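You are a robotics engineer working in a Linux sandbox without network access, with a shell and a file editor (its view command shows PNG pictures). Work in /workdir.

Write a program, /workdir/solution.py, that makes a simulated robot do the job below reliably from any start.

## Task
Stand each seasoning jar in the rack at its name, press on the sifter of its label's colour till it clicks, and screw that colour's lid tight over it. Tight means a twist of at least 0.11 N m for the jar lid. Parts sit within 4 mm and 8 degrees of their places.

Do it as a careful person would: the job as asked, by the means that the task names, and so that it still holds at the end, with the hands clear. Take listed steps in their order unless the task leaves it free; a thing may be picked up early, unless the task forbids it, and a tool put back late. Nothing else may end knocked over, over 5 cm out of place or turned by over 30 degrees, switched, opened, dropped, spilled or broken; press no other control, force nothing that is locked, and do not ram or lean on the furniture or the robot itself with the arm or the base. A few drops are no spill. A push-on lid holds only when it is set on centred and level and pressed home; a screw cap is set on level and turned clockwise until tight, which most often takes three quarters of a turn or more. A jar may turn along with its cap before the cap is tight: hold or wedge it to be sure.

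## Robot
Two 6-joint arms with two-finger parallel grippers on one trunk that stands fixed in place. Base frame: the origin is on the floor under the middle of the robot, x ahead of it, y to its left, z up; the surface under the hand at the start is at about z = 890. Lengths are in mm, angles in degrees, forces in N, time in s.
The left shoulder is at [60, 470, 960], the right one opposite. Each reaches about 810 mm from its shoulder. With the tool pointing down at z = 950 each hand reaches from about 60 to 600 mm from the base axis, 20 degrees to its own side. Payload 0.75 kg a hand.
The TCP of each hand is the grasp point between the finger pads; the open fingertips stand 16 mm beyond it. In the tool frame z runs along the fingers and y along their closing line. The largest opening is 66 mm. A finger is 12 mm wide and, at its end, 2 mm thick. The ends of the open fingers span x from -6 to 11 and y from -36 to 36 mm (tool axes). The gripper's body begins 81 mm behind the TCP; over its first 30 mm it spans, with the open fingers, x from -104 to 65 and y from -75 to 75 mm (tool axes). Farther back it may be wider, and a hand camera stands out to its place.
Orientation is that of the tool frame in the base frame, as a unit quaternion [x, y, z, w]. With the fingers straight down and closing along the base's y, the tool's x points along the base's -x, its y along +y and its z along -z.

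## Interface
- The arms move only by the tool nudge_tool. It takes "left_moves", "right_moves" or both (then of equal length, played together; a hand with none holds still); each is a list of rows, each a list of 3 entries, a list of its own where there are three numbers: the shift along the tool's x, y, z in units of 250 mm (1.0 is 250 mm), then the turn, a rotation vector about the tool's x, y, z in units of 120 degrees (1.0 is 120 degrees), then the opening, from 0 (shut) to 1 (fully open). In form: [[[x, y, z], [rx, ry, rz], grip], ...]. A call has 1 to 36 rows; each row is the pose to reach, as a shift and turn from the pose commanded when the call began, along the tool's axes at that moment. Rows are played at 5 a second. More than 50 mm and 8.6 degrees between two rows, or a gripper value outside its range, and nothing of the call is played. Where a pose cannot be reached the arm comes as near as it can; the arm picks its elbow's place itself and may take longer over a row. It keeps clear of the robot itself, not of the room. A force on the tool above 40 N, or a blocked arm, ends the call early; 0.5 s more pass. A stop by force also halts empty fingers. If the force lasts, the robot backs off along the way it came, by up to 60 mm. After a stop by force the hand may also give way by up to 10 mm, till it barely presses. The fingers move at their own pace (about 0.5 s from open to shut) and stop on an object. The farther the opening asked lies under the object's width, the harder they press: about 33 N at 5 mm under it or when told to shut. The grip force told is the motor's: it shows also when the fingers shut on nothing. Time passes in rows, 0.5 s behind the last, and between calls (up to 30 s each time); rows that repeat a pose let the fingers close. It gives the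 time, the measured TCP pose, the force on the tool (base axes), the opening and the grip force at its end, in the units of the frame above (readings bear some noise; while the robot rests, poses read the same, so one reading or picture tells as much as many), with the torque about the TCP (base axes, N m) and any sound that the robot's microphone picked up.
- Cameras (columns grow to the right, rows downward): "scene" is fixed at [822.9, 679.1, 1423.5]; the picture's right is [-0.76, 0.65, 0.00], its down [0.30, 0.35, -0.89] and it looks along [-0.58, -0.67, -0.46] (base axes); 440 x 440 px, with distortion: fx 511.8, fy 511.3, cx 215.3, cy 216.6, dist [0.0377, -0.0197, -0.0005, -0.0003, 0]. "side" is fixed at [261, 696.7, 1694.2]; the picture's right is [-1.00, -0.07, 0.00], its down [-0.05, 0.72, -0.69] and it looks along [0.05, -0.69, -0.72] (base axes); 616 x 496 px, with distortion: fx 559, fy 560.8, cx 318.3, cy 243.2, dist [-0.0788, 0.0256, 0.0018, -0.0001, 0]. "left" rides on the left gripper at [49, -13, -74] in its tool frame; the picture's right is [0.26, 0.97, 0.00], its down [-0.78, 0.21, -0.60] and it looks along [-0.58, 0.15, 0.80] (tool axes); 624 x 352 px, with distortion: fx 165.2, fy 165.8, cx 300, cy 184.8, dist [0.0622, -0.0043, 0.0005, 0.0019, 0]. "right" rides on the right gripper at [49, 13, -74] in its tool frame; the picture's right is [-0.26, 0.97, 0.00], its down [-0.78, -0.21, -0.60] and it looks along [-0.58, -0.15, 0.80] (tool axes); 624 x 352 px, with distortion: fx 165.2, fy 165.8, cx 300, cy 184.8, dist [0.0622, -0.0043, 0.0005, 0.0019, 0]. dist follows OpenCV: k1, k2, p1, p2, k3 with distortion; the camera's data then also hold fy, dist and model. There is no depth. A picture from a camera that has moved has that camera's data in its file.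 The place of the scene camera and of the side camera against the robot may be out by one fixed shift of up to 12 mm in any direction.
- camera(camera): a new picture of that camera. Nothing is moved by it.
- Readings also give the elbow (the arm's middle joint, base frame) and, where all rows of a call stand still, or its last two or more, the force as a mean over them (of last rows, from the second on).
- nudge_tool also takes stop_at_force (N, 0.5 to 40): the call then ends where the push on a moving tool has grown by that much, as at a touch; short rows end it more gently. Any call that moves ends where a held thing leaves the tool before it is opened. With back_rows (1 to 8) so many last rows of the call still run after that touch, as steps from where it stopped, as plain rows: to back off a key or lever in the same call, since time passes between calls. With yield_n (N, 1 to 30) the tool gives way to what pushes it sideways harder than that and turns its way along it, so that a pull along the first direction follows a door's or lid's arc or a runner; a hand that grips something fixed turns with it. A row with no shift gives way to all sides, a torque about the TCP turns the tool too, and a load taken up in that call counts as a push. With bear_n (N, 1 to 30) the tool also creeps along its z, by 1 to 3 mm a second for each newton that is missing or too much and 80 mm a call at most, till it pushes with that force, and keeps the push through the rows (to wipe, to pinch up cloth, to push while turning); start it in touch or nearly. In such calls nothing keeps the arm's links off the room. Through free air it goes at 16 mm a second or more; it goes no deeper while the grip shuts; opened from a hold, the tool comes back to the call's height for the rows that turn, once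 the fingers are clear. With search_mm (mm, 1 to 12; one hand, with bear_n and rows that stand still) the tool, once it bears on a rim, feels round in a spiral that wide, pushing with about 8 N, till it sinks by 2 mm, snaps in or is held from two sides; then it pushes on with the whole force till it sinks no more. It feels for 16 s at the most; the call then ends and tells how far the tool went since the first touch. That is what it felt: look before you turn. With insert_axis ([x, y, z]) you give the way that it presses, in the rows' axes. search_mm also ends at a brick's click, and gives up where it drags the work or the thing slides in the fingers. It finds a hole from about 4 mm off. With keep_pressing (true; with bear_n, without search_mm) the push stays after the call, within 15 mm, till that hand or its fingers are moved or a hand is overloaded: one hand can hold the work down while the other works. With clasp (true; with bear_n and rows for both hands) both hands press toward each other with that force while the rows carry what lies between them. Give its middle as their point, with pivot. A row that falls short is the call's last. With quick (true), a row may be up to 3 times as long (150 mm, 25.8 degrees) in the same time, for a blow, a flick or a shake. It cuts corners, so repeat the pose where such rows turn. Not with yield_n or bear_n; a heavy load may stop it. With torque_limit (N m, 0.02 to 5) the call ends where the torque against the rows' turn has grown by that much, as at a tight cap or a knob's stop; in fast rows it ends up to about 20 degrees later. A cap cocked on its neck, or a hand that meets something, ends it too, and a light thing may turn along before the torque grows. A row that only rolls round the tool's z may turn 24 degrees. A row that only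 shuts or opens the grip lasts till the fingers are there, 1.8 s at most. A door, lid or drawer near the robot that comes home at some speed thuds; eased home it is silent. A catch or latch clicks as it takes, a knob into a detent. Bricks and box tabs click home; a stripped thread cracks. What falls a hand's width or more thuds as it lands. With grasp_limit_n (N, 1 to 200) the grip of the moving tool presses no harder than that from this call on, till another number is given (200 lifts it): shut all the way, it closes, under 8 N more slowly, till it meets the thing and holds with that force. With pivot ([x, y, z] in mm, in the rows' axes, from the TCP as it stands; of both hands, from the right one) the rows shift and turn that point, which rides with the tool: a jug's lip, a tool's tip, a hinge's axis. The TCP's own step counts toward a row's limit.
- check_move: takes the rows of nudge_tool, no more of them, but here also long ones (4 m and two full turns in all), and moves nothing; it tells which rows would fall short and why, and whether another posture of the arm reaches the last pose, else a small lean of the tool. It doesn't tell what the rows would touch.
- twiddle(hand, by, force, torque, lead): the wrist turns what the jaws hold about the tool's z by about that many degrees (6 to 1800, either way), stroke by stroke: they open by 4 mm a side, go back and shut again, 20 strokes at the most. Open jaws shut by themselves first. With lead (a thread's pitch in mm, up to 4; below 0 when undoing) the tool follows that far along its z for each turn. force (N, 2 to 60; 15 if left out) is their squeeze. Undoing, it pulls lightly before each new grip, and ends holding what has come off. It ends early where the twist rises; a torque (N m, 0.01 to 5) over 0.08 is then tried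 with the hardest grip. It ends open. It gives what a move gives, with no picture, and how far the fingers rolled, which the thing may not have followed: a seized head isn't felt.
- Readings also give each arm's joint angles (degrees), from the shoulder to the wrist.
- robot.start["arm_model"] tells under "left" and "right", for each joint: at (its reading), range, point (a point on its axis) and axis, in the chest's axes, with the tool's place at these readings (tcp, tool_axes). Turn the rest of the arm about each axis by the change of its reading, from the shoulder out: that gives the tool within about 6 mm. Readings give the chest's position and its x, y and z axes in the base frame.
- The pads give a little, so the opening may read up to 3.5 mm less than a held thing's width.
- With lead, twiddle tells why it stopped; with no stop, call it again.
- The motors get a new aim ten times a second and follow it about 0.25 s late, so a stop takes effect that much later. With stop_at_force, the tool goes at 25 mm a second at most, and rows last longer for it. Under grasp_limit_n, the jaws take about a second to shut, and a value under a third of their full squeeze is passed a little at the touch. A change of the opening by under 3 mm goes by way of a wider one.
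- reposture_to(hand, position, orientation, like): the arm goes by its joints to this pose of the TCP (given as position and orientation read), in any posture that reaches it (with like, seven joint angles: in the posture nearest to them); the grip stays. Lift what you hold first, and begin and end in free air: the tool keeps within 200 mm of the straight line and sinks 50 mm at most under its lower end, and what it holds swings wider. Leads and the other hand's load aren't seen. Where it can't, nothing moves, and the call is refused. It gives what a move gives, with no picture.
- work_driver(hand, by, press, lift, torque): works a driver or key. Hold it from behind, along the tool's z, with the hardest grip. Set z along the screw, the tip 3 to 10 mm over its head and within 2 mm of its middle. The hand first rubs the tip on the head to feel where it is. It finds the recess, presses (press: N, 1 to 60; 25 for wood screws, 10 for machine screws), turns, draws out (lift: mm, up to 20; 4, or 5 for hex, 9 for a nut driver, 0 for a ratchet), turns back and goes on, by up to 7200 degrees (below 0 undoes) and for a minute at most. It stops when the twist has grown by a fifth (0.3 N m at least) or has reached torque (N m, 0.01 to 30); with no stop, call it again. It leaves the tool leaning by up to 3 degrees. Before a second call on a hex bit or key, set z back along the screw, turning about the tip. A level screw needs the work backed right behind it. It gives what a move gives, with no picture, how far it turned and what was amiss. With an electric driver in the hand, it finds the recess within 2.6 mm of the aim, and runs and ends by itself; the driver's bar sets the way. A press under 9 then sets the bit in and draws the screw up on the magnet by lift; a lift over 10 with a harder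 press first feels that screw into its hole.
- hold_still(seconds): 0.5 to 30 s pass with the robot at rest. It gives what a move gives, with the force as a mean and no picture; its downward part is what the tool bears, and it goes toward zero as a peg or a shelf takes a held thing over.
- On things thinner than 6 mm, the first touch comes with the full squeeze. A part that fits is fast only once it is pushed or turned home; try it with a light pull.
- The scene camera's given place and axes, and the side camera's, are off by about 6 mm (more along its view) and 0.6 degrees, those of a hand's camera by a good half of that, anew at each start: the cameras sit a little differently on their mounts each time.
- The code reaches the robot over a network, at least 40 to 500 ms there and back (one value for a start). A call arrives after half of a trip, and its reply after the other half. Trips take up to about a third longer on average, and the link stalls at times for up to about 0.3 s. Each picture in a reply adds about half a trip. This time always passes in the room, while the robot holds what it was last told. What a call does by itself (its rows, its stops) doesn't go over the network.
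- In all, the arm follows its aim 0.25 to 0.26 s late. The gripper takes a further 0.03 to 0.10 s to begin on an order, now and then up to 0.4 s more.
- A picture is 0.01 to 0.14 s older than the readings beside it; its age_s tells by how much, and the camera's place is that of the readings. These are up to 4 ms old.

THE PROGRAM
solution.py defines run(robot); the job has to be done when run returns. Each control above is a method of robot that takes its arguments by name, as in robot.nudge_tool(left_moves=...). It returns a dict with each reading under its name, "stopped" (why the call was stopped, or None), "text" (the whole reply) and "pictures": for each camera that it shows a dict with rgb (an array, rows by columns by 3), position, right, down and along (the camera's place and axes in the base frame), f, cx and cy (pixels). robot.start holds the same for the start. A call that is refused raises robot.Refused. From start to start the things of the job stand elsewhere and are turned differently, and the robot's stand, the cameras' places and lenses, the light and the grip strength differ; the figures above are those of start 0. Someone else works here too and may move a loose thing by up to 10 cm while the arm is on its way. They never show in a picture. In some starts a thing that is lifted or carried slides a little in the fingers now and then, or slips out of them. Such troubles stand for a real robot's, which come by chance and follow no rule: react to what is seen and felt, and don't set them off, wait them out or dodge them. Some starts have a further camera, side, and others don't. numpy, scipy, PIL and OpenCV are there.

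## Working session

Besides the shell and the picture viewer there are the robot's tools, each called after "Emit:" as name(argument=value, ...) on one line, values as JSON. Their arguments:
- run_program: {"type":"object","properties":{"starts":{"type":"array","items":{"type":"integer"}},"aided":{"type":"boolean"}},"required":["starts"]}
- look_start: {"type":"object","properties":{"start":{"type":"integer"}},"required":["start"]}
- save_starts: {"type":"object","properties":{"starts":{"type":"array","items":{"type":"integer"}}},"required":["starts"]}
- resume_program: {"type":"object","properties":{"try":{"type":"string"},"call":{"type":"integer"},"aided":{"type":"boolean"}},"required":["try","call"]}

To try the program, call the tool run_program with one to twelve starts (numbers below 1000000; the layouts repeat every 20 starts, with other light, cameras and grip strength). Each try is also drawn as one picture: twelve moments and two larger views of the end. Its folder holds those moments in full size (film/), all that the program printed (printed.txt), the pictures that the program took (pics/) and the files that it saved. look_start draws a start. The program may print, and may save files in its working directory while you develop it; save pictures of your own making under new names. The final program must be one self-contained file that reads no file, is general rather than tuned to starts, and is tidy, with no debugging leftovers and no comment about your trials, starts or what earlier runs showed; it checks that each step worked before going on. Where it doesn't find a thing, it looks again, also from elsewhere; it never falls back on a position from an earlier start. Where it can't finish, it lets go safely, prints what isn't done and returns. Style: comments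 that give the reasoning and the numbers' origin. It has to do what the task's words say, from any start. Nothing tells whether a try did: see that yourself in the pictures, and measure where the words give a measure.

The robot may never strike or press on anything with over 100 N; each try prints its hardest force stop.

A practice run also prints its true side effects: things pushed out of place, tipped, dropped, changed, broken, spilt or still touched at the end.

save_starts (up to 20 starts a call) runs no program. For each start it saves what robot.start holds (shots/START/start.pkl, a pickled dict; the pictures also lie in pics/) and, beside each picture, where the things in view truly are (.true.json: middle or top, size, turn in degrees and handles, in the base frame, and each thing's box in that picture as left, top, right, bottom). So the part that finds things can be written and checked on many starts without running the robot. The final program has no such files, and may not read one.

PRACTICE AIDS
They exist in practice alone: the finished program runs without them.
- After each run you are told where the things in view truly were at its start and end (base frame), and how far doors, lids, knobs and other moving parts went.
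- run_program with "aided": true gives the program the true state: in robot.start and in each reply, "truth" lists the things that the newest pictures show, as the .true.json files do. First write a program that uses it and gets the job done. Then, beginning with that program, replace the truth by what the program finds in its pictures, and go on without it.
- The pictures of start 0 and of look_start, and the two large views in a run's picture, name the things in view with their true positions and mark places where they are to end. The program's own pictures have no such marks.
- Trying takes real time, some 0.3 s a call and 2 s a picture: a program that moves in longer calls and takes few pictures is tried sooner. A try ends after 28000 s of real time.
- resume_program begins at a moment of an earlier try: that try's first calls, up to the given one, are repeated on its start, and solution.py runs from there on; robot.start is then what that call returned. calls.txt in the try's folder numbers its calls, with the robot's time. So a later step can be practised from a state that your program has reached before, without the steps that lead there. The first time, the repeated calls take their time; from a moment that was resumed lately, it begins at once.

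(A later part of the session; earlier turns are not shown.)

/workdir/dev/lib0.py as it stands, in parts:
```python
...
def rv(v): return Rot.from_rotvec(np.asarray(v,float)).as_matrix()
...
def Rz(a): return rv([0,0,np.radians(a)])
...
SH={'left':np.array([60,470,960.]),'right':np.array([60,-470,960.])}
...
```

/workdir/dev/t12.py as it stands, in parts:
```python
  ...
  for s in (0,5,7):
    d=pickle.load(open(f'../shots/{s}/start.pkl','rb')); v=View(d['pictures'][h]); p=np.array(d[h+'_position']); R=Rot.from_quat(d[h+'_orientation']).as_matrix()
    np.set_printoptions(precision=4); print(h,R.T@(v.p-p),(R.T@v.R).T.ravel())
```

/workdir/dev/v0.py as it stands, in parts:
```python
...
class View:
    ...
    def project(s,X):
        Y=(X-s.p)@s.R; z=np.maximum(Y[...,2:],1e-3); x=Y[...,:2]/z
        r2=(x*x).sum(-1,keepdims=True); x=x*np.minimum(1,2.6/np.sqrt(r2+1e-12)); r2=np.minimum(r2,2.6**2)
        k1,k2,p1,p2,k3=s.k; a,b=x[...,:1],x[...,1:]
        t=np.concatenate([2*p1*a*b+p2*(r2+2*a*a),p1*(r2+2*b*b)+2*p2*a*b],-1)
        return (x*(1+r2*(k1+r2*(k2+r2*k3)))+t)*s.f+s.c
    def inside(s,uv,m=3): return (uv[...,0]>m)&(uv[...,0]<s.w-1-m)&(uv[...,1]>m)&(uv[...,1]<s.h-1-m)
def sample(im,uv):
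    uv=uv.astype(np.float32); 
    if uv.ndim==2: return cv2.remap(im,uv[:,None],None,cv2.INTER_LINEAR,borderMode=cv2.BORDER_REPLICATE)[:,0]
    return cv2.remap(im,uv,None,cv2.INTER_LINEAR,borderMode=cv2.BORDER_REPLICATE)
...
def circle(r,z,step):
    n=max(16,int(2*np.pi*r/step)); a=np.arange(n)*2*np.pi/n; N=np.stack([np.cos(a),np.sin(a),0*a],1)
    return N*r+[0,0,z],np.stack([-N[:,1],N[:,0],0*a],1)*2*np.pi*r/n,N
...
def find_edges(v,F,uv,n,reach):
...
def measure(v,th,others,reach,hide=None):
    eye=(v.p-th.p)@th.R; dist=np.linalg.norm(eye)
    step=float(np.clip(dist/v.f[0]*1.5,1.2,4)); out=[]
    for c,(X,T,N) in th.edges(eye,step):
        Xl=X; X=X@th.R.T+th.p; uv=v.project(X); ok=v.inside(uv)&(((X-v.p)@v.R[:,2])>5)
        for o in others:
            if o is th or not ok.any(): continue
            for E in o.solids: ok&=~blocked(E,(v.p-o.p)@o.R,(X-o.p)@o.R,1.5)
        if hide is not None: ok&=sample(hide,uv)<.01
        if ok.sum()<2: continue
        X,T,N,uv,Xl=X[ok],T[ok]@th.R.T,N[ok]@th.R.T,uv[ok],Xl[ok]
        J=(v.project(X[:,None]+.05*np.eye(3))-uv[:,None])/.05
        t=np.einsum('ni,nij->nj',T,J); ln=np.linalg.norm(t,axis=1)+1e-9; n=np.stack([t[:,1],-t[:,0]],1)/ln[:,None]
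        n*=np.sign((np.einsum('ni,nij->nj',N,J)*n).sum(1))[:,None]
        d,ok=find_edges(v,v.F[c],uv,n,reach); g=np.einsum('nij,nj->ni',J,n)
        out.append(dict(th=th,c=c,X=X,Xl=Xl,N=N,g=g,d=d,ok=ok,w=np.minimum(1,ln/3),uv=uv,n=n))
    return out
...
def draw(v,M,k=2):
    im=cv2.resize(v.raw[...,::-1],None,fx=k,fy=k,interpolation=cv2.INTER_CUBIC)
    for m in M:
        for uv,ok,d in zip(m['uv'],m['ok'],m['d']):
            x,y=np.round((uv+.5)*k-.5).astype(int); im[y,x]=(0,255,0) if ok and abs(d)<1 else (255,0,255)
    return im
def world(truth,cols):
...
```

View /workdir/start0/pics/000_side.png

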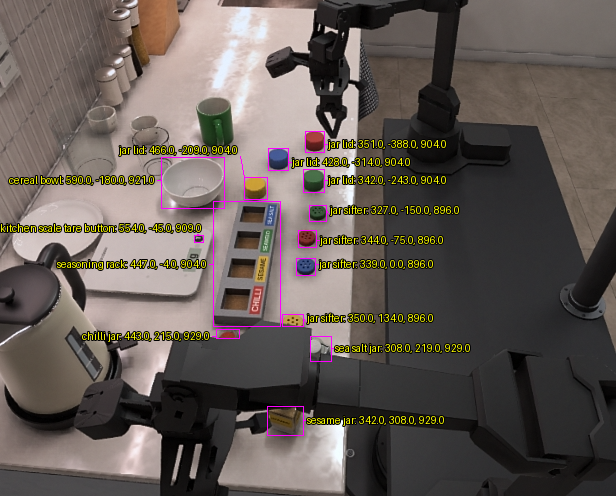

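```bash
cd /workdir/dev; for f in t4.py t5.py t6.py t11.py e3.py; do echo "--- $f"; cat $f; done; ls ../runs/005_start5/pics | head -30
```

```text
--- t4.py
from v0 import *
import sys
run=sys.argv[1]
D=pickle.load(open(f'../runs/{run}/log.pkl','rb')); L=D['log']; out=[]; ims=[]
truth0=D['start']['truth']
last={}
for i,e in enumerate(L):
    if e['tag'] not in('cam','finger') or e['cam'] not in SH: continue
    h=e['cam']; r=L[i-1]['r']; v=View(e['r']['pictures'][h]); T=world(truth0,None)
    if run.startswith('004') and i>36: T[5].p[:2]=(279,-56)
    pr=np.array(r[h+'_position']); Rr=Rot.from_quat(r[h+'_orientation']).as_matrix()
    p0,R0=v.p.copy(),v.R.copy()
    hide=np.zeros((v.h,v.w),np.float32)
    poly=np.array([[0,225],[60,215],[243,155],[257,175],[222,352],[0,352]]),np.array([[352,126],[624,120],[624,352],[460,352],[352,155]])
    if h=='left': poly=np.array([[0,125],[252,128],[252,155],[145,352],[0,352]]),np.array([[358,157],[540,225],[624,250],[624,352],[385,352],[346,180]])
    cv2.fillPoly(hide,[p.astype(np.int32) for p in poly],1)
    if r[h+'_finger_gap']<60: continue
    coarse(v,T,hide); f=fit_cam(v,T,hide)
    if f is None: continue
    dR=v.R@R0.T; 
    out.append(dict(i=i,h=h,pr=pr,Rr=Rr,p0=p0,R0=R0,p=v.p,R=v.R,n=f['n'],frac=f['frac'],rms=f['rms'],cov=f['cov'],cmd=e['cmd'][h],q=r[h+'_joint angles'],F=r[h+'_ft_force']))
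    print(i,h,f['n'],round(f['frac'],2),round(f['rms'],2),'dp',(v.p-p0).round(1),'dR(tool)',np.degrees(Rr.T@lg(dR)).round(1),'sd',np.sqrt(np.diag(f['cov']))[:3].max().round(1))
    if len(out)%11==3: ims.append(draw(v,f['M'])[:450])
pickle.dump(out,open(f'poses_{run}.pkl','wb'))
cv2.imwrite('/tmp/a.png',np.vstack(ims[:4]))
--- t5.py
from v0 import *
import sys
# true camera = FK(q + offsets + compliance * gravity lever) * mount error
def levers(h,q):
    p,R,P,A=fk(h,q,True); w=P[3]; e=P[2]; s=P[0]
    com=[(s+e)/2,(e+w)/2+(w-e)*.15,w+R[:,2]*70-R[:,0]*15]; m=[.8,.9,.8]
    tau=np.zeros(6)
    for j in range(6):
        for k in range(3):
            if (k==0 and j>1) or (k==1 and j>2): continue
            tau[j]+=A[j]@np.cross((com[k]-P[j])/1000,[0,0,-9.81*m[k]])
    return tau
for run in ['005_start5','005_start6','004_start0']:
  O=pickle.load(open(f'poses2_{run}.pkl','rb'))
  for h in SH:
    E=[o for o in O if o['h']==h and o['frac']>.5 and o['n']>130]
    for name,use in (('off',0),('off+grav',1),('off+grav+fric',2)):
        A=[];b=[];Ws=[]
        for o in E:
            q=ik(h,o['pr'],o['Rr']); p,R,P,Ax=fk(h,q,True)
            J=np.vstack([np.cross(Ax,o['p0']-P).T,Ax.T])*np.pi/180
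            qc=ik(h,*o['cmd']); 
            M=np.zeros((6,6)); M[:3,:3]=R; M[3:,3:]=R*np.pi/180
            B=np.zeros((6,6)); B[:3,:3]=np.eye(3); B[3:,3:]=np.eye(3)*np.pi/180; B[:3,3:]=np.cross(np.eye(3),o['p0']-SH[h]).T*np.pi/180
            A.append(np.hstack([J,M,B,J*levers(h,q)*(use>0),J*np.degrees(qc-q)*(use>1)])); b.append(np.r_[o['p']-o['p0'],lg(o['R']@o['R0'].T)])
            Ws.append(np.linalg.inv(o['cov']*2+np.diag([.5**2]*3+[.003**2]*3)))
        sd=np.array([3.]*6+[2.5]*3+[.35]*3+[1.]*3+[.2]*3+[2.]*6+[1.]*6)
        H=sum(a.T@W@a for a,W in zip(A,Ws))+np.diag(sd**-2); x=np.linalg.solve(H,sum(a.T@W@y for a,W,y in zip(A,Ws,b)))
        r=np.array([y-a@x for a,y in zip(A,b)]); r[:,3:]*=57.3
        print(run,h,len(E),name,'rms',r.std(0),'\n    off',x[:6],'mount',x[6:12],'base',x[12:18],('\n    grav',x[18:24],'fr',x[24:]) if use==2 else '')
--- t6.py
from v0 import *
import sys, scipy.sparse as sp
names=['lid_rt','lid_zt','lid_rb','sif_rt','sif_zt','sif_rb','pitch','pock_u','pock_w','pock_v','lab_u','lab_w','lab_v','lab_z','b_lid','b_sif','b_lab','b_dark','du','dv']
def geo(m):
    th=m['th']; Xl=m['Xl']; n=len(Xl); J=np.zeros((n,len(names))); gN=(m['g']*m['N']).sum(1); gl=m['g']@th.R; Nl=m['N']@th.R
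    I=names.index
    if th.kind in('lid','sifter'):
        k=th.kind[:3]; f=Xl[:,2]/(27 if k=='lid' else 11)
        J[:,I(k+'_rt')]=gN*f; J[:,I(k+'_rb')]=gN*(1-f); J[:,I(k+'_zt')]=gl[:,2]*f; J[:,I('b_'+k)]=1
    else:
        J[:,I('pitch')]=gl[:,0]*(np.round(Xl[:,0]/72-.5)+.5); k='pock' if m['c']=='dark' else 'lab'
        J[:,I(k+'_u')]=gN*np.abs(Nl[:,0]); J[:,I(k+'_w')]=gN*np.abs(Nl[:,1]); J[:,I(k+'_v')]=gl[:,1]
        if k=='lab': J[:,I('lab_z')]=gl[:,2]
        J[:,I('b_dark' if k=='pock' else 'b_lab')]=1
    J[:,I('du')]=m['n'][:,0]; J[:,I('dv')]=m['n'][:,1]
    return J
for run in ['005_start5','005_start6','004_start0']:
    D=pickle.load(open(f'../runs/{run}/log.pkl','rb')); L=D['log']; O=[o for o in pickle.load(open(f'poses_{run}.pkl','rb')) if o['frac']>.5 and o['n']>130]
    rows=[];ds=[];ws=[]; nc=len(O); ng=len(names); T=world(D['start']['truth'],None); nt=len(T); N=nc*6+nt*3+ng
    for ci,o in enumerate(O):
        h=o['h']; v=View(L[o['i']]['r']['pictures'][h]); v.p,v.R=o['p'],o['R']
        if run.startswith('004'): T[5].p[:2]=(279,-56) if o['i']>36 else (344,-75)
        hide=cv2.dilate(finger_mask(v),np.ones((3,3)))*0.
        hide=hide.astype(np.float32)
        poly=np.array([[0,225],[60,215],[243,155],[257,175],[222,352],[0,352]]),np.array([[352,126],[624,120],[624,352],[460,352],[352,155]])
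        if h=='left': poly=np.array([[0,125],[252,128],[252,155],[145,352],[0,352]]),np.array([[358,157],[540,225],[624,250],[624,352],[385,352],[346,180]])
        cv2.fillPoly(hide,[p.astype(np.int32) for p in poly],1)
        for ti,t in enumerate(T):
            if run.startswith('004') and ti==5: continue
            for m in measure(v,t,T,2,hide):
                ok=m['ok']; J=np.zeros((len(ok),N)); g=m['g']
                J[:,ci*6:ci*6+6]=-np.hstack([g,np.cross(m['X']-v.p,g)]); k=nc*6+ti*3
                J[:,k:k+2]=g[:,:2]; J[:,k+2]=np.cross(m['X']-t.p,g)[:,2]*(t.kind=='rack'); J[:,-ng:]=geo(m)
                rows.append(sp.csr_matrix(J[ok])); ds.append(m['d'][ok]); ws.append(m['w'][ok])
    J=sp.vstack(rows).tocsr(); d=np.concatenate(ds); w=np.concatenate(ws)
    sd=np.r_[[10,10,10,.1,.1,.1]*nc,[.03,.03,.0005]*nt,[1]*ng]; x=np.zeros(N)
    sd[nc*6:nc*6+nt*3]*=3
    for it in range(8):
        r=d-J@x; W=w/(1+(r/(.8 if it<3 else .4))**2)**2/.4**2/8
        H=(J.T@J.multiply(W[:,None])).toarray()+np.diag(sd**-2.); x=np.linalg.solve(H,J.T@(W*d))
    print(run,'rms',np.sqrt(np.mean(r[np.abs(r)<1]**2)).round(3),dict(zip(names,x[-ng:].round(2).tolist())))
    print(x[nc*6:nc*6+nt*3].reshape(-1,3)[[0,5,6,7,8,9]].T)
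    for ci,o in enumerate(O):
        o['p']=o['p']+x[ci*6:ci*6+3]; o['R']=rv(x[ci*6+3:ci*6+6])@o['R']
    pickle.dump(O,open(f'poses2_{run}.pkl','wb'))
--- t11.py
from v0 import *
from scipy.optimize import least_squares
np.set_printoptions(precision=3,linewidth=220)
def basis(h,q):
    p,R,P,A=fk(h,q,True); g=np.array([0,0,-1.])
    up=(P[2]-P[1])/L1; fo=(P[3]-P[2])/L2
    t=lambda v:A@np.cross(v,g)
    return np.stack([t(up)*[0,1,0,0,0,0],t(fo)*[0,1,1,0,0,0],t(R[:,2])*[0,1,1,1,1,0],t(-R[:,0])*[0,1,1,1,1,1]],1)
S=[]
for run in ['005_start5','005_start6','004_start0']:
  D=pickle.load(open(f'../runs/{run}/log.pkl','rb')); L=[e for e in D['log'] if 'hand' in e]
  for h,sg in (('left',np.array([-1,1,1,-1,1,-1])),('right',np.ones(6))):
    E=[e for e in L if e['hand']==h]; rows=[]
    for a,b in zip(E[:-1],E[1:]):
        pa,Ra=a['cmd'][h]; pb,Rb=b['cmd'][h]
        if np.linalg.norm(pb-L3*Rb[:,2]-SH[h])>603: break
        if np.linalg.norm(pa-pb)<20 or np.linalg.norm(pb-L3*Rb[:,2]-SH[h])>594: continue
        f=.8; qm=ik(h,pa+f*(pb-pa),Ra@rv(f*lg(Ra.T@Rb))); qc=ik(h,pb,Rb); r=b['r']; q=np.radians(np.delete(r[h+'_joint angles'],2)*sg)
        p,R,P,A=fk(h,q,True); J=np.vstack([np.cross(A,(p-P)/1000).T,A.T]); tau=J.T@np.r_[r[h+'_ft_force'],r[h+'_moment']]
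        rows.append((pb,Rb,q,np.degrees(qc-qm),basis(h,q),tau))
    if len(rows)>8: S.append((h,rows))
KP=np.array([43,265,227,10.4,37.1,10.4])*np.pi/180
def res(x,show=False):
    out=[];U=[];TT=[]
    for k,(h,rows) in enumerate(S):
        e=x[18+6*k:24+6*k]; dR=rv(np.radians(e[3:])); c=np.array([400,0,1000.])
        for pb,Rb,q,dq,B,tau in rows:
            qc=ik(h,c+dR@(pb-c)+e[:3],dR@Rb); tg=B@x[:4]; fr=x[4:10].copy(); fr[1]+=x[10]*abs(tg[1]); fr[2]+=x[11]*abs(tg[2])
            u=np.degrees(qc-q)+tg/KP*x[12:18]; U.append(u); TT.append(tau)
            out.append((u-fr*np.sign(dq))*(np.abs(dq)>1))
    out=np.array(out)
    if show:
        print('res',np.sqrt((out**2).sum(0)/(out!=0).sum(0))); U=np.array(U);TT=np.array(TT); k=(U*TT).sum(0)/(U*U).sum(0); print('tau/u',k,KP,(TT-k*U).std(0),'corr',[np.corrcoef(U[:,j],TT[:,j])[0,1].round(2) for j in range(6)])
    return np.r_[out.ravel(),(x[12:18]-1)*[3,30,3,.1,.1,.1],x[10:12]*1,x[18:]*.02]
x=np.r_[5,4,.5,.1,.3,.2,.5,.2,.2,.3,.08,0,np.ones(6),np.zeros(6*len(S))]
r=least_squares(res,x,loss='soft_l1',f_scale=.2); x=r.x; res(x,True)
print('moments',x[:4],'fr',x[4:12],'k',x[12:18]); print(x[18:].reshape(-1,6))
--- e3.py
def reach_ok(h,p,R):
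    w=p-200*R[:,2]; return np.linalg.norm(w-SH[h])<598
def run(robot):
    b=B(robot); b.verbose=False
    rng=np.random.default_rng(1)
    try:
        rack=[t for t in robot.start['truth'] if t['name']=='seasoning rack'][0]; c=np.array(rack['centre'])
        park={'left':np.array([300,430,1120.]),'right':np.array([300,-430,1120.])}
        for h in SH: b.go(h,park[h],tool(heading(h,park[h]),0))
        for h,sg in (('right',-1),('left',1)):
            if h=='right': p=np.array([c[0]-50,c[1]-330,1010.]); R=tool(-20,-25)
            else: p=np.array([c[0]-90,c[1]+90,1040.]); R=tool(-40,-15)
            if reach_ok(h,p,R):
                for g in (1,.75,.55,.3,0,1):
                    b.go(h,p,R,g=g,hold=5); b.cam(h,'finger')
            n=0
            while n<28:
                p=np.array([c[0]+rng.uniform(-130,20),c[1]+sg*rng.uniform(-60,200),rng.uniform(1010,1060) if h=='left' else rng.uniform(965,1050)])
                if h=='right' and p[1]>c[1]: p[2]=max(p[2],1010)
                R=tool(heading(h,p)+rng.uniform(-45,45),rng.uniform(-5,40))
                if not reach_ok(h,p,R): continue
                b.go(h,p,R,hold=2); b.cam(h); n+=1
                if n%7==0:
                    for d in ([0,0,8],[0,0,0],[0,8,0],[0,0,0]):
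                        b.go(h,p+d,R,hold=1); b.cam(h)
            p=b.cmd[h][0].copy(); p[2]=1100; p[:2]=SH[h][:2]+(p[:2]-SH[h][:2])*0.8
            b.go(h,p,tool(heading(h,p),10))
            b.go(h,park[h],tool(heading(h,park[h]),0))
    finally:
        b.save()
000_left.json
000_left.png
000_right.json
000_right.png
000_scene.json
000_scene.png
000_side.json
000_side.png
005_right.json
005_right.png
007_right.json
007_right.png
009_right.json
009_right.png
012_right.json
012_right.png
014_right.json
014_right.png
016_right.json
016_right.png
019_right.json
019_right.png
021_right.json
021_right.png
024_right.json
024_right.png
026_right.json
026_right.png
029_right.json
029_right.png
```

View /workdir/start0/pics/000_right.png

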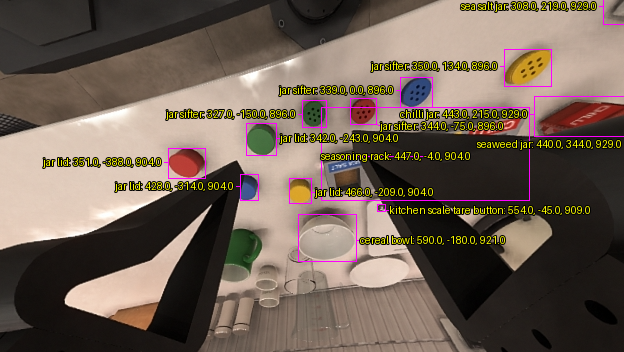

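```bash
cd /workdir/dev; cat > f1.py <<'E'
from v0 import *
ims=[]
for run in ['005_start5','005_start6','004_start0']:
    D=pickle.load(open(f'../runs/{run}/log.pkl','rb')); L=D['log']
    for i,e in enumerate(L):
        if e['tag']=='finger':
            h=e['cam']; g=L[i-1]['r'][h+'_finger_gap']; print(run,i,h,g)
            if run=='005_start5' and h=='right' and len(ims)<4 and (g>60 or 30<g<40 or g<25):
                im=e['r']['pictures'][h]['rgb'][...,::-1]; im=(255*(im/255.)**.55).astype(np.uint8)
                ims.append(cv2.resize(im[90:],None,fx=1.5,fy=1.5,interpolation=cv2.INTER_CUBIC))
cv2.imwrite('/tmp/a.png',np.vstack(ims[:3]))
E
python3 f1.py
```

```text
005_start5 3 right 65.9
005_start5 5 right 49.9
005_start5 7 right 35.9
005_start5 9 right 20.1
005_start5 11 right 0.0
005_start5 13 right 66.1
005_start6 3 right 65.9
005_start6 5 right 50.2
005_start6 7 right 36.1
005_start6 9 right 19.9
005_start6 11 right 0.0
005_start6 13 right 66.0
005_start6 105 left 65.9
005_start6 107 left 49.9
005_start6 109 left 36.0
005_start6 111 left 20.1
005_start6 113 left 0.2
005_start6 115 left 65.8
```

View /tmp/a.png

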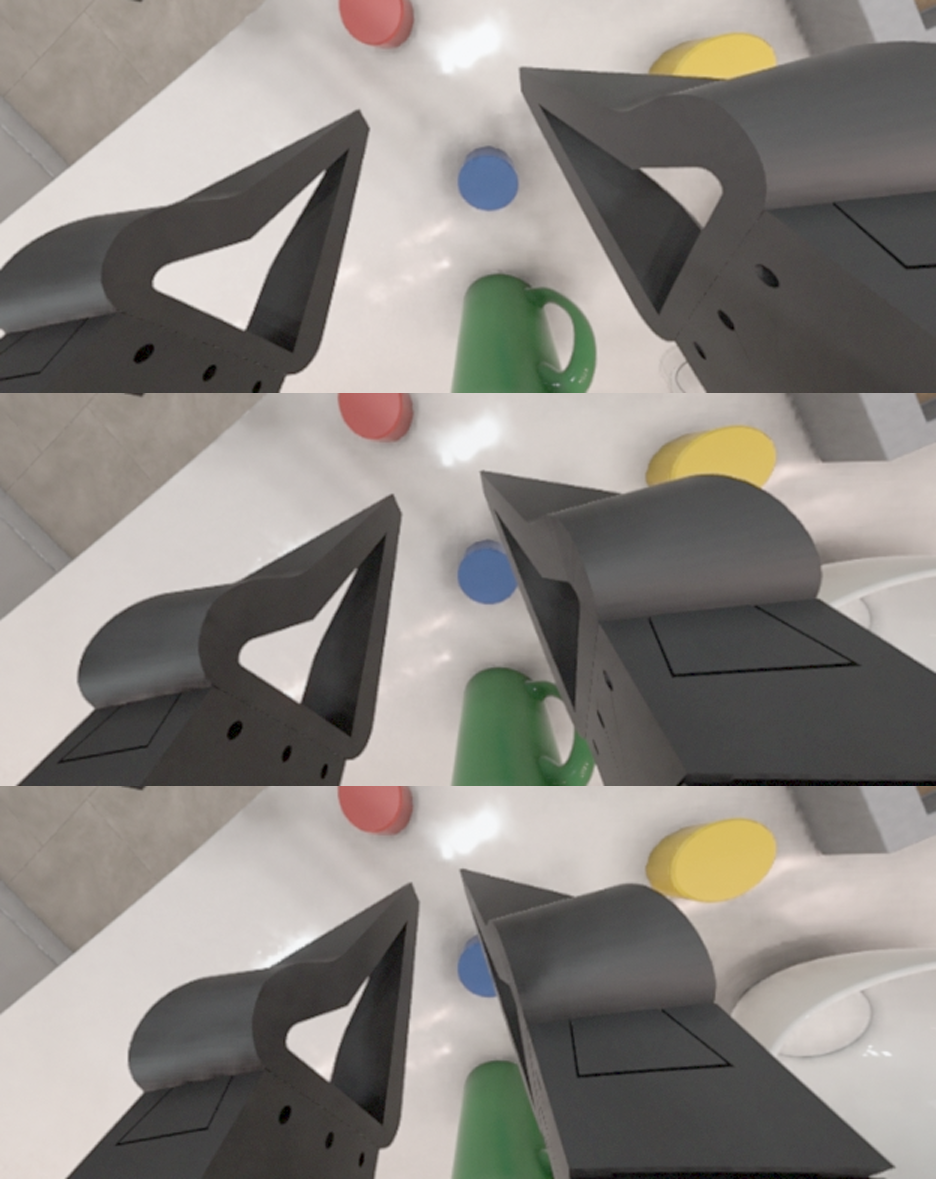

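```bash
cd /workdir/dev; cat > f2.py <<'E'
from v0 import *
S=[]
for s in range(20):
    st=pickle.load(open(f'../shots/{s}/start.pkl','rb'))
    for h in SH: S.append((h,st,st['pictures'][h],('shot',s)))
for run in ['005_start5','005_start6']:
    D=pickle.load(open(f'../runs/{run}/log.pkl','rb')); L=D['log']
    for i,e in enumerate(L):
        if e['tag']=='finger': S.append((e['cam'],L[i-1]['r'],e['r']['pictures'][e['cam']],(run,0)))
def toolview(h,r,pic):
    v=View(pic); p=np.array(r[h+'_position']); R=Rot.from_quat(r[h+'_orientation']).as_matrix()
    v.p=(v.p-p)@R; v.R=R.T@v.R; v.c=v.c-.5; return v
if __name__=='__main__':
    k=6; zs=np.arange(25,-75,-1/k)[::-1]; xs=np.arange(-30,45,1/k); acc={-1:[],1:[]}
    for h,r,pic,_ in S[:40]:
        v=toolview(h,r,pic); g=r[h+'_finger_gap']/2; m=1 if h=='right' else -1
        for sg in (-1,1):
            X=np.stack(np.broadcast_arrays(xs[None],sg*m*g,zs[:,None]),-1)
            acc[sg].append(sample(v.im,v.project(X)))
    out=[]
    for sg in (-1,1):
        im=(255*np.clip(np.median(acc[sg],0),0,1)**.55).astype(np.uint8)[...,::-1].copy()
        for x in range(-30,45,10): cv2.line(im,(int((x+30)*k),0),(int((x+30)*k),999),(255,128,0),1); cv2.putText(im,str(x),(int((x+30)*k),12),0,.4,(0,0,255))
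        for z in range(-70,25,10): y=int((z-zs[0])*k); cv2.line(im,(0,y),(999,y),(255,128,0),1); cv2.putText(im,str(z),(0,y),0,.4,(0,0,255))
        out.append(im)
    cv2.imwrite('/tmp/a.png',np.hstack(out))
    P=np.array([toolview(h,r,pic).p*[1,1 if h=='right' else -1,1] for h,r,pic,_ in S[:40]]); print(P.mean(0),P.std(0))
E
python3 f2.py
```

```text
[ 48.63  12.76 -74.09] [0.73 0.57 0.2 ]
```

View /tmp/a.png

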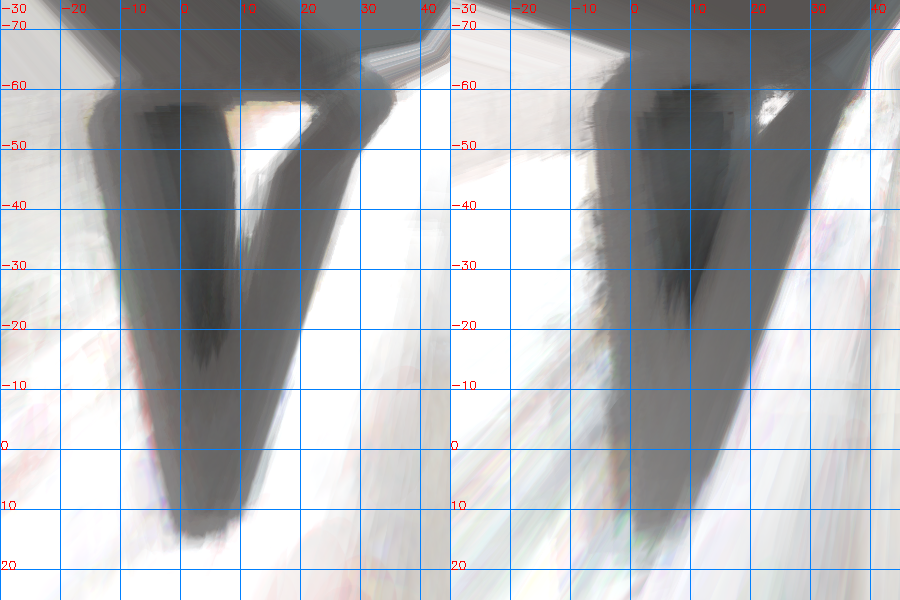

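```bash
cd /workdir/dev; cat > f3.py <<'E'
from f2 import *
import scipy.sparse as sp
# lines: endpoints in (x, y beyond half gap, z)
Ln={'BI':np.array([[-2,.5,9],[-17,4.5,-40.]]),'FO':np.array([[9,1.5,9],[21,5,-28.]]),'TI':np.array([[0,0,14],[6,0,14.]])}
out={'BI':(-1,0,0),'FO':(1,.5,0),'TI':(0,0,1)}
keys=sorted({(h,k) for h,_,_,k in S},key=str); V=[toolview(h,r,pic) for h,r,pic,_ in S]; base=[(v.p.copy(),v.R.copy()) for v in V]
mount=np.zeros((len(keys),6)); N=len(keys)*6+18+1; L0={k:v.copy() for k,v in Ln.items()}; bias=0
for it,reach in enumerate([8,8,6,5,4,3,3,2,2,2]):
    rows=[];ds=[];ids=[];M={}
    for si,((h,r,pic,k),v) in enumerate(zip(S,V)):
        ki=keys.index((h,k)); v.p=base[si][0]+mount[ki,:3]; v.R=rv(mount[ki,3:])@base[si][1]; g=r[h+'_finger_gap']/2; M[si]=[]
        for sg in (-1,1):
            near=sg*v.p[1]>0
            for li,(nm,E) in enumerate(Ln.items()):
                if g<5 and nm!='TI' and not (nm=='FO'): continue
                if near and g<16 and nm!='FO': continue
                f=np.linspace(0,1,4 if nm=='TI' else 16)[:,None]; mir=np.array([1,sg,1.])
                if nm=='FO' and near: f=f*(.6 if g<30 else .8)
                X=((E[0]*(1-f)+E[1]*f)+[0,g,0])*mir; T=(E[1]-E[0])*mir; uv=v.project(X)
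                J=(v.project(X[:,None]+.05*np.eye(3))-uv[:,None])/.05; t=np.einsum('i,nij->nj',T,J); n=np.stack([t[:,1],-t[:,0]],1); n/=np.linalg.norm(n,axis=1)[:,None]
                n*=np.sign((np.einsum('i,nij->nj',np.array(out[nm])*mir,J)*n).sum(1))[:,None]
                d,ok=find_edges(v,v.F['dark'],uv,n,reach); G_=np.einsum('nij,nj->ni',J,n)
                A=np.zeros((len(X),N)); A[:,ki*6:ki*6+6]=-np.hstack([G_,np.cross(X-v.p,G_)]); o=len(keys)*6+li*6
                A[:,o:o+3]=G_*mir*(1-f); A[:,o+3:o+6]=G_*mir*f; A[:,-1]=1
                rows.append(A[ok]); ds.append(d[ok]-bias); ids+= [li*2+near]*ok.sum(); M[si].append(dict(uv=uv,ok=ok,d=d))
    J=np.vstack(rows); d=np.concatenate(ds); ids=np.array(ids)
    sd=np.r_[[2,2,2,.006,.006,.006]*len(keys),[5,5,.01]*4,[.01,2,3]*2,.2]; e=np.r_[mount.ravel(),np.concatenate([(Ln[k]-L0[k]).ravel() for k in Ln]),bias+.2]; x=np.zeros(N)
    for j in range(6):
        r=d-J@x; W=1/(1+(r/max(.4,reach/(1+j)))**2)**2/.3**2/4; H=J.T@(J*W[:,None])+np.diag(sd**-2.); x=np.linalg.solve(H,J.T@(W*d)-e/sd**2)
    mount+=x[:len(keys)*6].reshape(-1,6); bias+=x[-1]
    for li,k in enumerate(Ln): Ln[k]=Ln[k]+x[len(keys)*6+li*6:][:6].reshape(2,3)
print('rms',[(np.median(np.abs(r[ids==i])).round(2),(ids==i).sum()) for i in range(6)],bias)
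print(Ln); print(np.sqrt(np.diag(np.linalg.inv(H)))[-19:])
print('mount mean',mount.mean(0),'sd',mount[:,:3].std(0),np.degrees(mount[:,3:].std(0)))
for k,m in zip(keys,mount):
    if k[1][0]!='shot' or k[1][1] in(5,6): print(k,m[:3],np.degrees(m[3:]))
for h in SH: print(h,np.mean([m for k,m in zip(keys,mount) if k[0]==h],0)[:3])
cv2.imwrite('/tmp/a.png',np.vstack([draw(V[i],M[i],3)[330:660,400:1500] for i in (3,42,43)]))
E
python3 f3.py
```

```text
rms [(np.float64(0.1), np.int64(823)), (np.float64(0.09), np.int64(779)), (np.float64(0.11), np.int64(888)), (np.float64(0.11), np.int64(894)), (np.float64(0.16), np.int64(194)), (np.float64(0.1), np.int64(179))] -0.12254974905860921
{'BI': array([[ -1.6 ,   0.18,   9.  ],
       [-19.13,   5.02, -40.  ]]), 'FO': array([[ 10.8 ,   3.44,   9.  ],
       [ 18.46,  19.12, -28.  ]]), 'TI': array([[ 0.  , -0.24, 13.41],
       [ 6.  , -0.09, 14.25]])}
[0.39 0.14 0.01 0.37 0.11 0.01 0.34 0.25 0.01 0.33 0.35 0.01 0.01 0.16 0.47 0.01 0.16 0.47 0.17]
mount mean [ 0.01  0.14 -0.02 -0.   -0.    0.  ] sd [2.49 1.61 3.23] [0.21 0.15 0.36]
('left', ('005_start6', 0)) [-1.91 -1.51  0.27] [-0.17 -0.11  0.14]
('left', ('shot', 5)) [ 2.63 -0.37 -0.29] [-0.22  0.03  0.19]
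('left', ('shot', 6)) [-1.29 -2.11  0.09] [-0.11 -0.04  0.29]
('right', ('005_start5', 0)) [ 0.54  3.72 -3.56] [-0.28 -0.03  0.44]
('right', ('005_start6', 0)) [-0.48 -0.66  0.65] [0.46 0.31 0.24]
('right', ('shot', 5)) [-1.23  0.06  3.06] [-0.23  0.   -0.53]
('right', ('shot', 6)) [-0.51 -1.18  0.68] [0.31 0.2  0.08]
left [-0.34  0.06 -0.68]
right [0.34 0.23 0.61]
```

View /tmp/a.png

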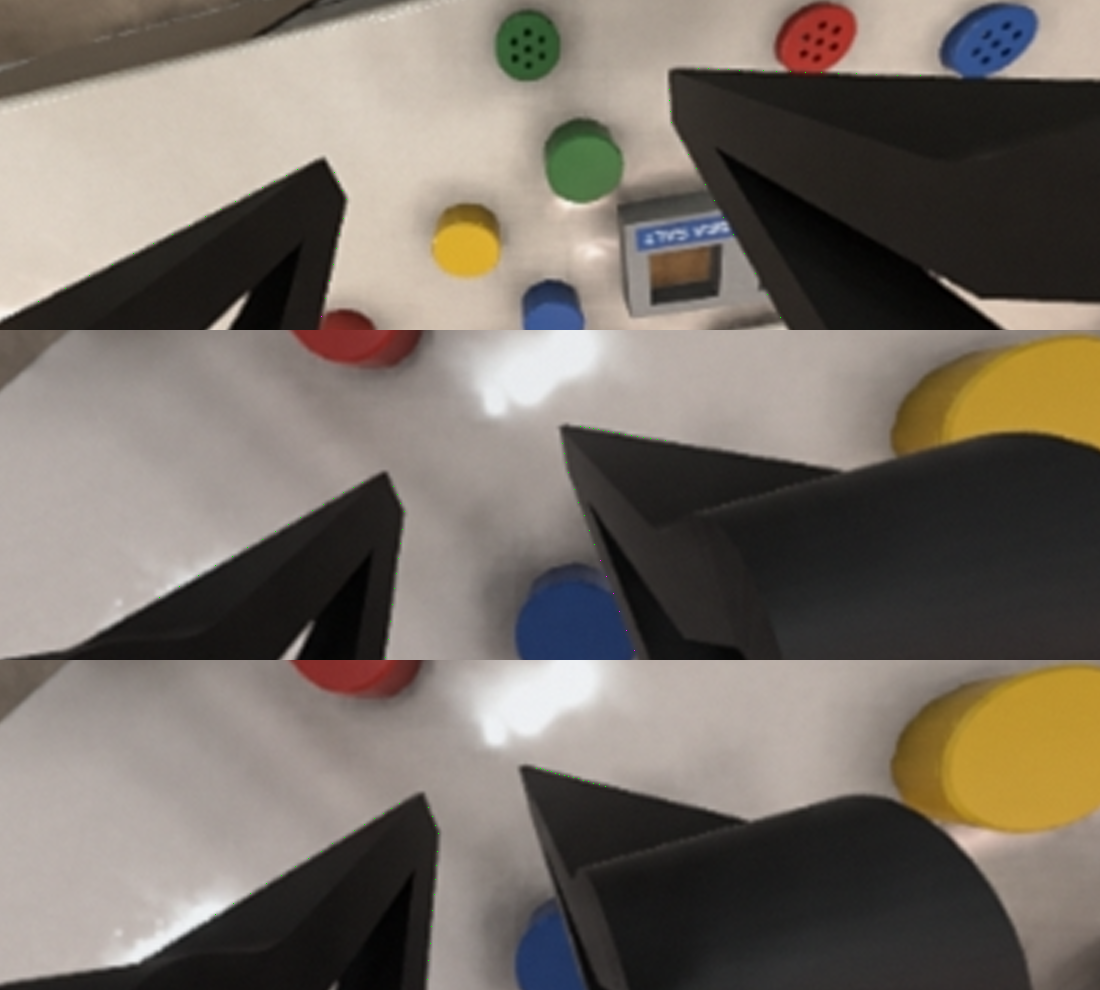

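```bash
cd /workdir/dev; cat > f4.py <<'E'
from v0 import *
c=[]
for s in range(20):
    st=pickle.load(open(f'../shots/{s}/start.pkl','rb'))
    for cam in ('scene','side'):
        if cam not in st['pictures']: continue
        v=View(st['pictures'][cam])
        for h in SH:
            p=np.array(st[h+'_position']); R=Rot.from_quat(st[h+'_orientation']).as_matrix()
            m=p+R@[-15,0,-90]; uv=v.project(m); d=(m-v.p); L=np.linalg.norm(d); e=d@R/L
            if v.inside(uv,40): c.append((abs(e[1])+300/L*.5,s,cam,h,v,p,R,L,e))
c.sort(key=lambda x:-x[0]); out=[]
for sc,s,cam,h,v,p,R,L,e in c[:4]:
    print(s,cam,h,L,e)
    k=2.2; xs=np.arange(-140,100,1/k); zs=np.arange(-220,30,1/k)
    X=p+np.stack(np.broadcast_arrays(xs[None],0,zs[:,None]),-1)@R.T
    im=(255*np.clip(sample(v.im,v.project(X)),0,1)**.45).astype(np.uint8)[...,::-1].copy()
    P=lambda x,z:(int((x+140)*k),int((z+220)*k))
    cv2.rectangle(im,P(-104,-111),P(65,-81),(0,0,255),1); cv2.circle(im,P(49,-74),4,(0,255,0),-1); cv2.circle(im,P(0,0),4,(255,0,0),-1); out.append(im)
cv2.imwrite('/tmp/a.png',np.vstack([np.hstack(out[:2]),np.hstack(out[2:])]))
E
python3 f4.py
```

```text
18 scene right 671.644493996776 [-0.15  0.99 -0.  ]
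2 scene right 717.5095457582057 [0.11 0.99 0.07]
4 scene right 602.1742440515056 [0.35 0.93 0.05]
8 scene right 665.3389536806767 [0.2  0.95 0.22]
```

View /tmp/a.png

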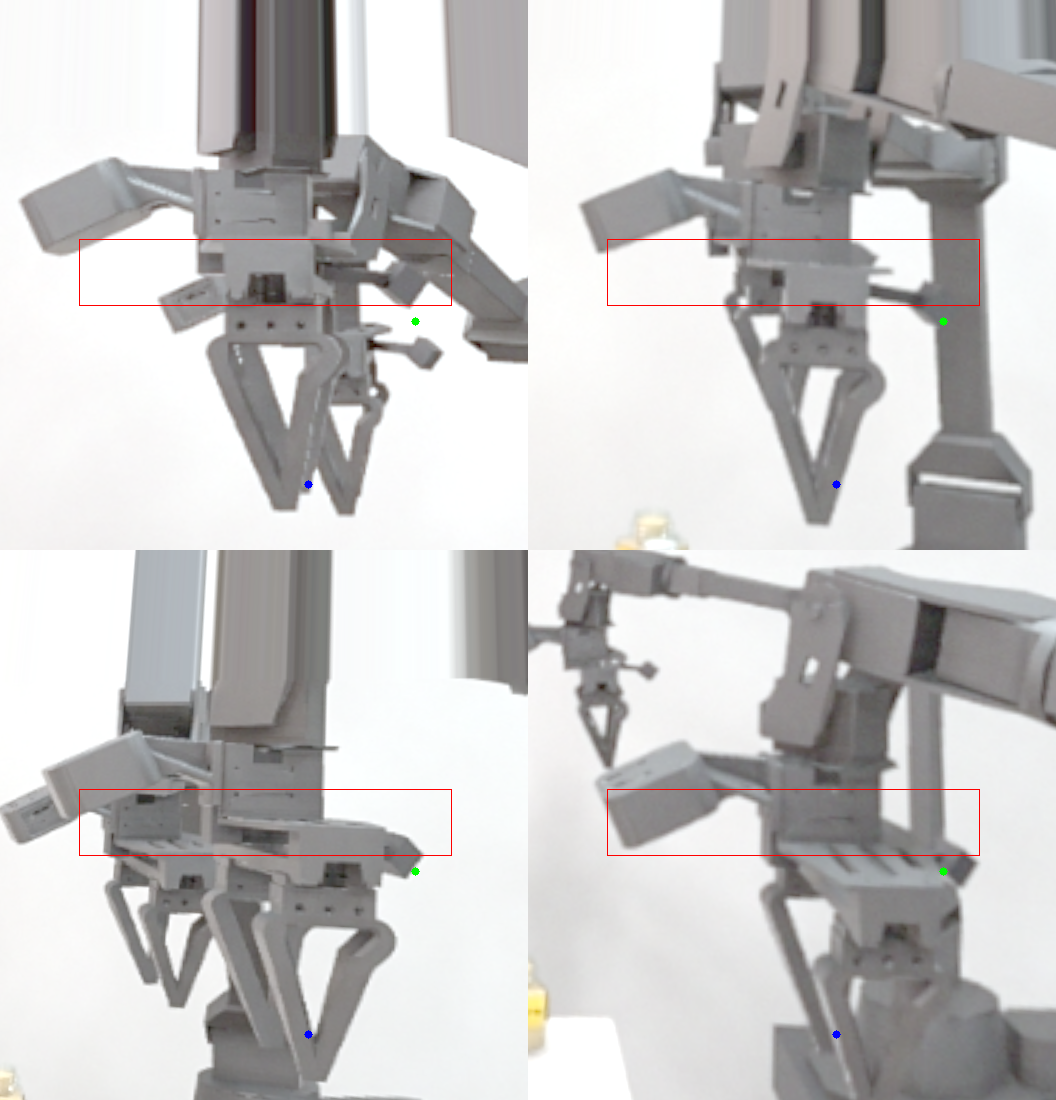

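```bash
cd /workdir/dev; cat t8.py; cat > j1.py <<'E'
from v0 import *
out=[]
for run in ['005_start6','004_start0','005_start5']:
    D=pickle.load(open(f'../runs/{run}/log.pkl','rb')); L=D['log']; T=world(D['start']['truth'],None)
    O=[o for o in pickle.load(open(f'poses2_{run}.pkl','rb')) if o['h']=='left']
    row=[]
    for t in T:
        if t.kind!='jar': continue
        best=[]
        for o in O:
            v=View(L[o['i']]['r']['pictures']['left']); v.p,v.R=o['p'],o['R']
            uv=v.project(t.p+np.array([[0,0,0],[0,0,78.]])); d=np.linalg.norm(t.p+[0,0,40]-v.p)
            if v.inside(uv,20).all() and (uv[:,1]<150).all(): best.append((d,v,uv.mean(0)))
        if not best: row.append(np.zeros((280,280,3),np.uint8)); continue
        d,v,c=min(best,key=lambda x:x[0]); s=int(np.clip(165/d*150,70,140))
        row.append(cv2.resize(cv2.getRectSubPix(v.raw[...,::-1].copy(),(s,s),tuple(map(float,c))),(280,280),interpolation=cv2.INTER_CUBIC)); print(run,t.colour,round(d))
    out.append(np.hstack(row))
cv2.imwrite('/tmp/a.png',np.vstack(out))
E
python3 j1.py
```

```text
from v0 import *
C=[]
for run in ['005_start5','005_start6']:
    D=pickle.load(open(f'../runs/{run}/log.pkl','rb')); L=D['log']; O=pickle.load(open(f'poses2_{run}.pkl','rb'))
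    T=world(D['start']['truth'],None)
    for o in O:
        if o['h']!='left' or o['n']<200: continue
        v=View(L[o['i']]['r']['pictures']['left']); v.p,v.R=o['p'],o['R']; v.c=v.c+[-.25,-.64]
        for t in T:
            if t.kind!='jar': continue
            uv=v.project(boxp((-22,-22,0),(22,22,78))@t.R.T+t.p)
            if not v.inside(uv).all() or uv[:,1].max()>165: continue
            eye=(v.p-t.p)@t.R-[0,0,40]
            for k in range(4):
                n=Rz(90*k)[:,0]; C.append((t.colour,(eye@n-22)/np.linalg.norm(eye-22*n)**2,v,t,k))
ims=[]
for c in HUE:
    S=sorted([x for x in C if x[0]==c],key=lambda x:-x[1]); 
    col=[]
    for _,sc,v,t,k in (S[0],S[len(S)//12+1]) if S else []:
        a,z=np.meshgrid(np.arange(-30,30,1/8),np.arange(85,-5,-1/8)); R=t.R@Rz(90*k)
        P=t.p+22*R[:,0]+a[...,None]*R[:,1]+z[...,None]*[0,0,1]
        uv=v.project(P).astype(np.float32); im=cv2.remap(v.raw[...,::-1],uv,None,cv2.INTER_CUBIC); im=(255*(im/255.)**.6).astype(np.uint8)
        for zz in range(0,81,10): cv2.line(im,(0,(85-zz)*8),(14,(85-zz)*8),(255,255,0),1); cv2.putText(im,str(zz),(16,(85-zz)*8+4),0,.4,(255,255,0))
        for aa in range(-20,21,10): cv2.line(im,((aa+30)*8,700),((aa+30)*8,720),(255,255,0),1)
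        col.append(im); print(c,((v.p-t.p)@R).round())
    if col: ims.append(np.vstack(col))
cv2.imwrite('/tmp/a.png',np.hstack(ims))
005_start6 red 203
005_start6 green 218
005_start6 blue 164
004_start0 red 213
004_start0 yellow 174
004_start0 blue 158
005_start5 red 159
005_start5 yellow 221
005_start5 green 245
005_start5 blue 156
```

View /tmp/a.png

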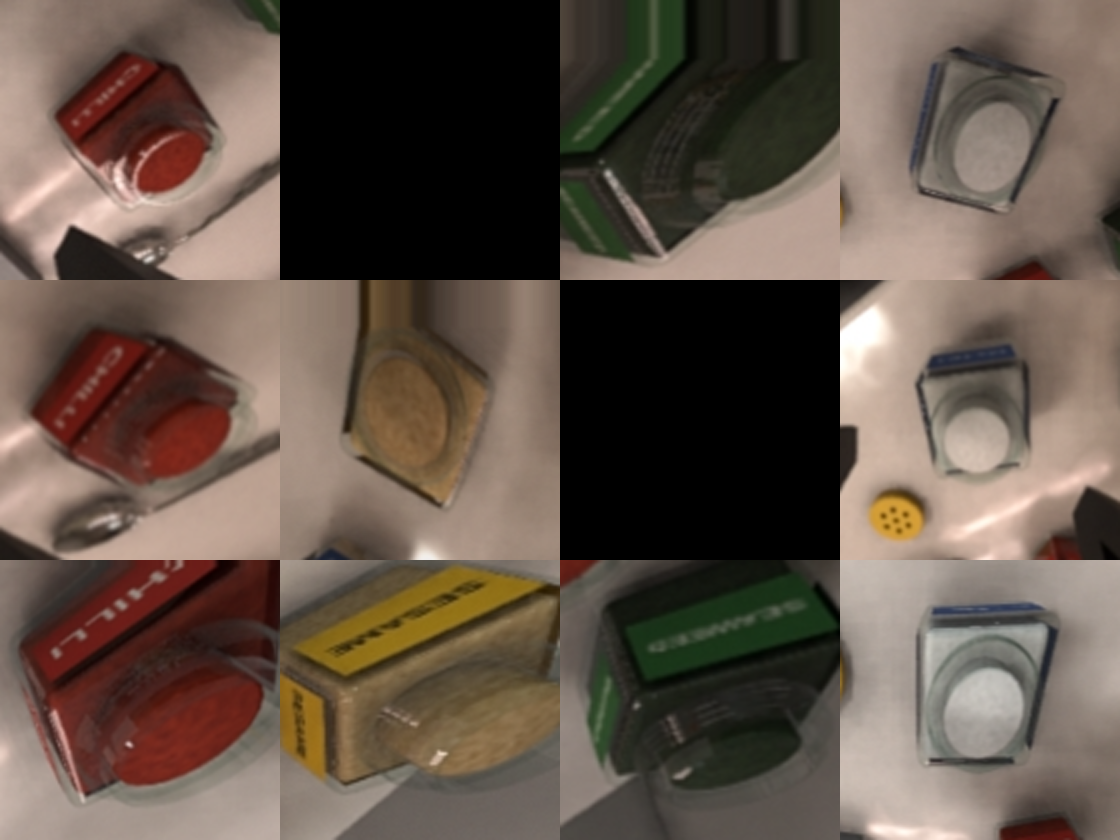

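```bash
cd /workdir/dev; cat > p1.py <<'E'
from v0 import *
import json,re
lay={}
for l in open('../ov.txt'):
    if l.startswith('=='): s=int(l.split()[1]); lay[s]=[]; continue
    m=re.match(r'\s+(.*?) \[(.*?)\] (\[.*?\]|None) (\S+)',l); lay[s].append(dict(name=m[1],centre=eval('['+m[2]+']'),yaw=eval(m[4])))
pickle.dump(lay,open('lay.pkl','wb'))
def need(h,p,z,lim=594):
    d=np.hypot(*(np.array(p[:2])-SH[h][:2]))
    for l in range(0,90):
        if np.hypot(d-200*np.sin(np.radians(l)),z-960+200*np.cos(np.radians(l)))<lim: return l
    return 99
from scipy.spatial import ConvexHull
for s,T in lay.items():
    rk=[t for t in T if 'rack' in t['name']][0]; R=Rz(rk['yaw']); c=np.array(rk['centre'])
    P=[c+R@[(i-1.5)*72,8,0] for i in range(4)]
    th=[(np.array(t['centre'][:2]),{'jar lid':23,'jar sifter':18}.get(t['name'],28)) for t in T if 'jar' in t['name']]
    H=ConvexHull(np.array([p for p,_ in th]+[c[:2]])).equations
    g=np.stack(np.meshgrid(np.arange(260,520,4.),np.arange(-200,200,4.)),-1).reshape(-1,2)
    ins=(g@H[:,:2].T+H[:,2]).max(1)<0; loc=np.abs((g-c[:2])@R[:2,:2])-[146,42]
    cl=np.min([np.linalg.norm(g-p,axis=1)-r for p,r in th]+[np.linalg.norm(np.maximum(loc,0),axis=1)],0)
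    far=np.maximum(*[np.linalg.norm(g-SH[h][:2],axis=1) for h in SH]); o=[]
    for lim in (640,680):
        ok=ins&(far<lim); k=np.argmax(np.where(ok,cl,-9)); o.append((g[k].astype(int).tolist(),int(cl[k])))
    print(s,'L',[need('left',p,1000) for p in P],'R',[need('right',p,1000) for p in P],'spot',o,'minx',min(p[0] for p,_ in th))
E
python3 p1.py
```

```text
0 L [0, 13, 28, 45] R [42, 26, 12, 0] spot [([316, 68], 53), ([316, 68], 53)] minx 308.0
1 L [8, 20, 33, 48] R [59, 40, 25, 11] spot [([340, -88], 60), ([340, -88], 60)] minx 335.0
2 L [0, 0, 1, 15] R [78, 49, 31, 15] spot [([340, -48], 33), ([316, -144], 50)] minx 293.0
3 L [8, 22, 37, 55] R [36, 21, 7, 0] spot [([384, 32], 30), ([388, 124], 31)] minx 348.0
4 L [0, 11, 25, 40] R [48, 31, 16, 1] spot [([364, -24], 42), ([356, -124], 44)] minx 306.0
5 L [10, 22, 35, 50] R [99, 59, 42, 29] spot [([464, 24], 42), ([408, -92], 56)] minx 400.0
6 L [38, 22, 8, 0] R [0, 11, 26, 43] spot [([292, 88], 52), ([292, 88], 52)] minx 286.0
7 L [5, 18, 31, 46] R [38, 21, 5, 0] spot [([364, 80], 46), ([364, 80], 46)] minx 321.0
8 L [44, 28, 15, 3] R [15, 29, 44, 64] spot [([392, -32], 40), ([392, -32], 40)] minx 386.0
9 L [7, 20, 35, 51] R [43, 27, 13, 0] spot [([388, 28], 38), ([344, 136], 43)] minx 338.0
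10 L [0, 14, 30, 48] R [47, 32, 20, 9] spot [([388, 32], 37), ([388, 32], 37)] minx 349.0
11 L [6, 16, 28, 41] R [99, 73, 50, 35] spot [([428, 48], 35), ([448, -68], 47)] minx 394.0
12 L [6, 17, 30, 44] R [99, 58, 40, 27] spot [([452, 12], 32), ([452, 12], 32)] minx 403.0
13 L [0, 0, 11, 26] R [52, 33, 16, 0] spot [([336, 68], 37), ([336, 68], 37)] minx 302.0
14 L [0, 5, 18, 33] R [48, 30, 13, 0] spot [([320, -12], 58), ([320, -12], 58)] minx 291.0
15 L [0, 6, 21, 37] R [62, 44, 29, 17] spot [([388, 8], 44), ([372, 128], 49)] minx 310.0
16 L [0, 4, 20, 36] R [40, 24, 9, 0] spot [([324, 104], 46), ([324, 104], 46)] minx 277.0
17 L [46, 29, 14, 0] R [0, 5, 20, 35] spot [([316, -116], 83), ([308, -128], 91)] minx 274.0
18 L [13, 28, 45, 67] R [37, 23, 11, 0] spot [([408, -24], 31), ([408, -84], 36)] minx 322.0
19 L [9, 22, 37, 56] R [45, 30, 17, 4] spot [([340, -52], 56), ([340, -52], 56)] minx 325.0
```

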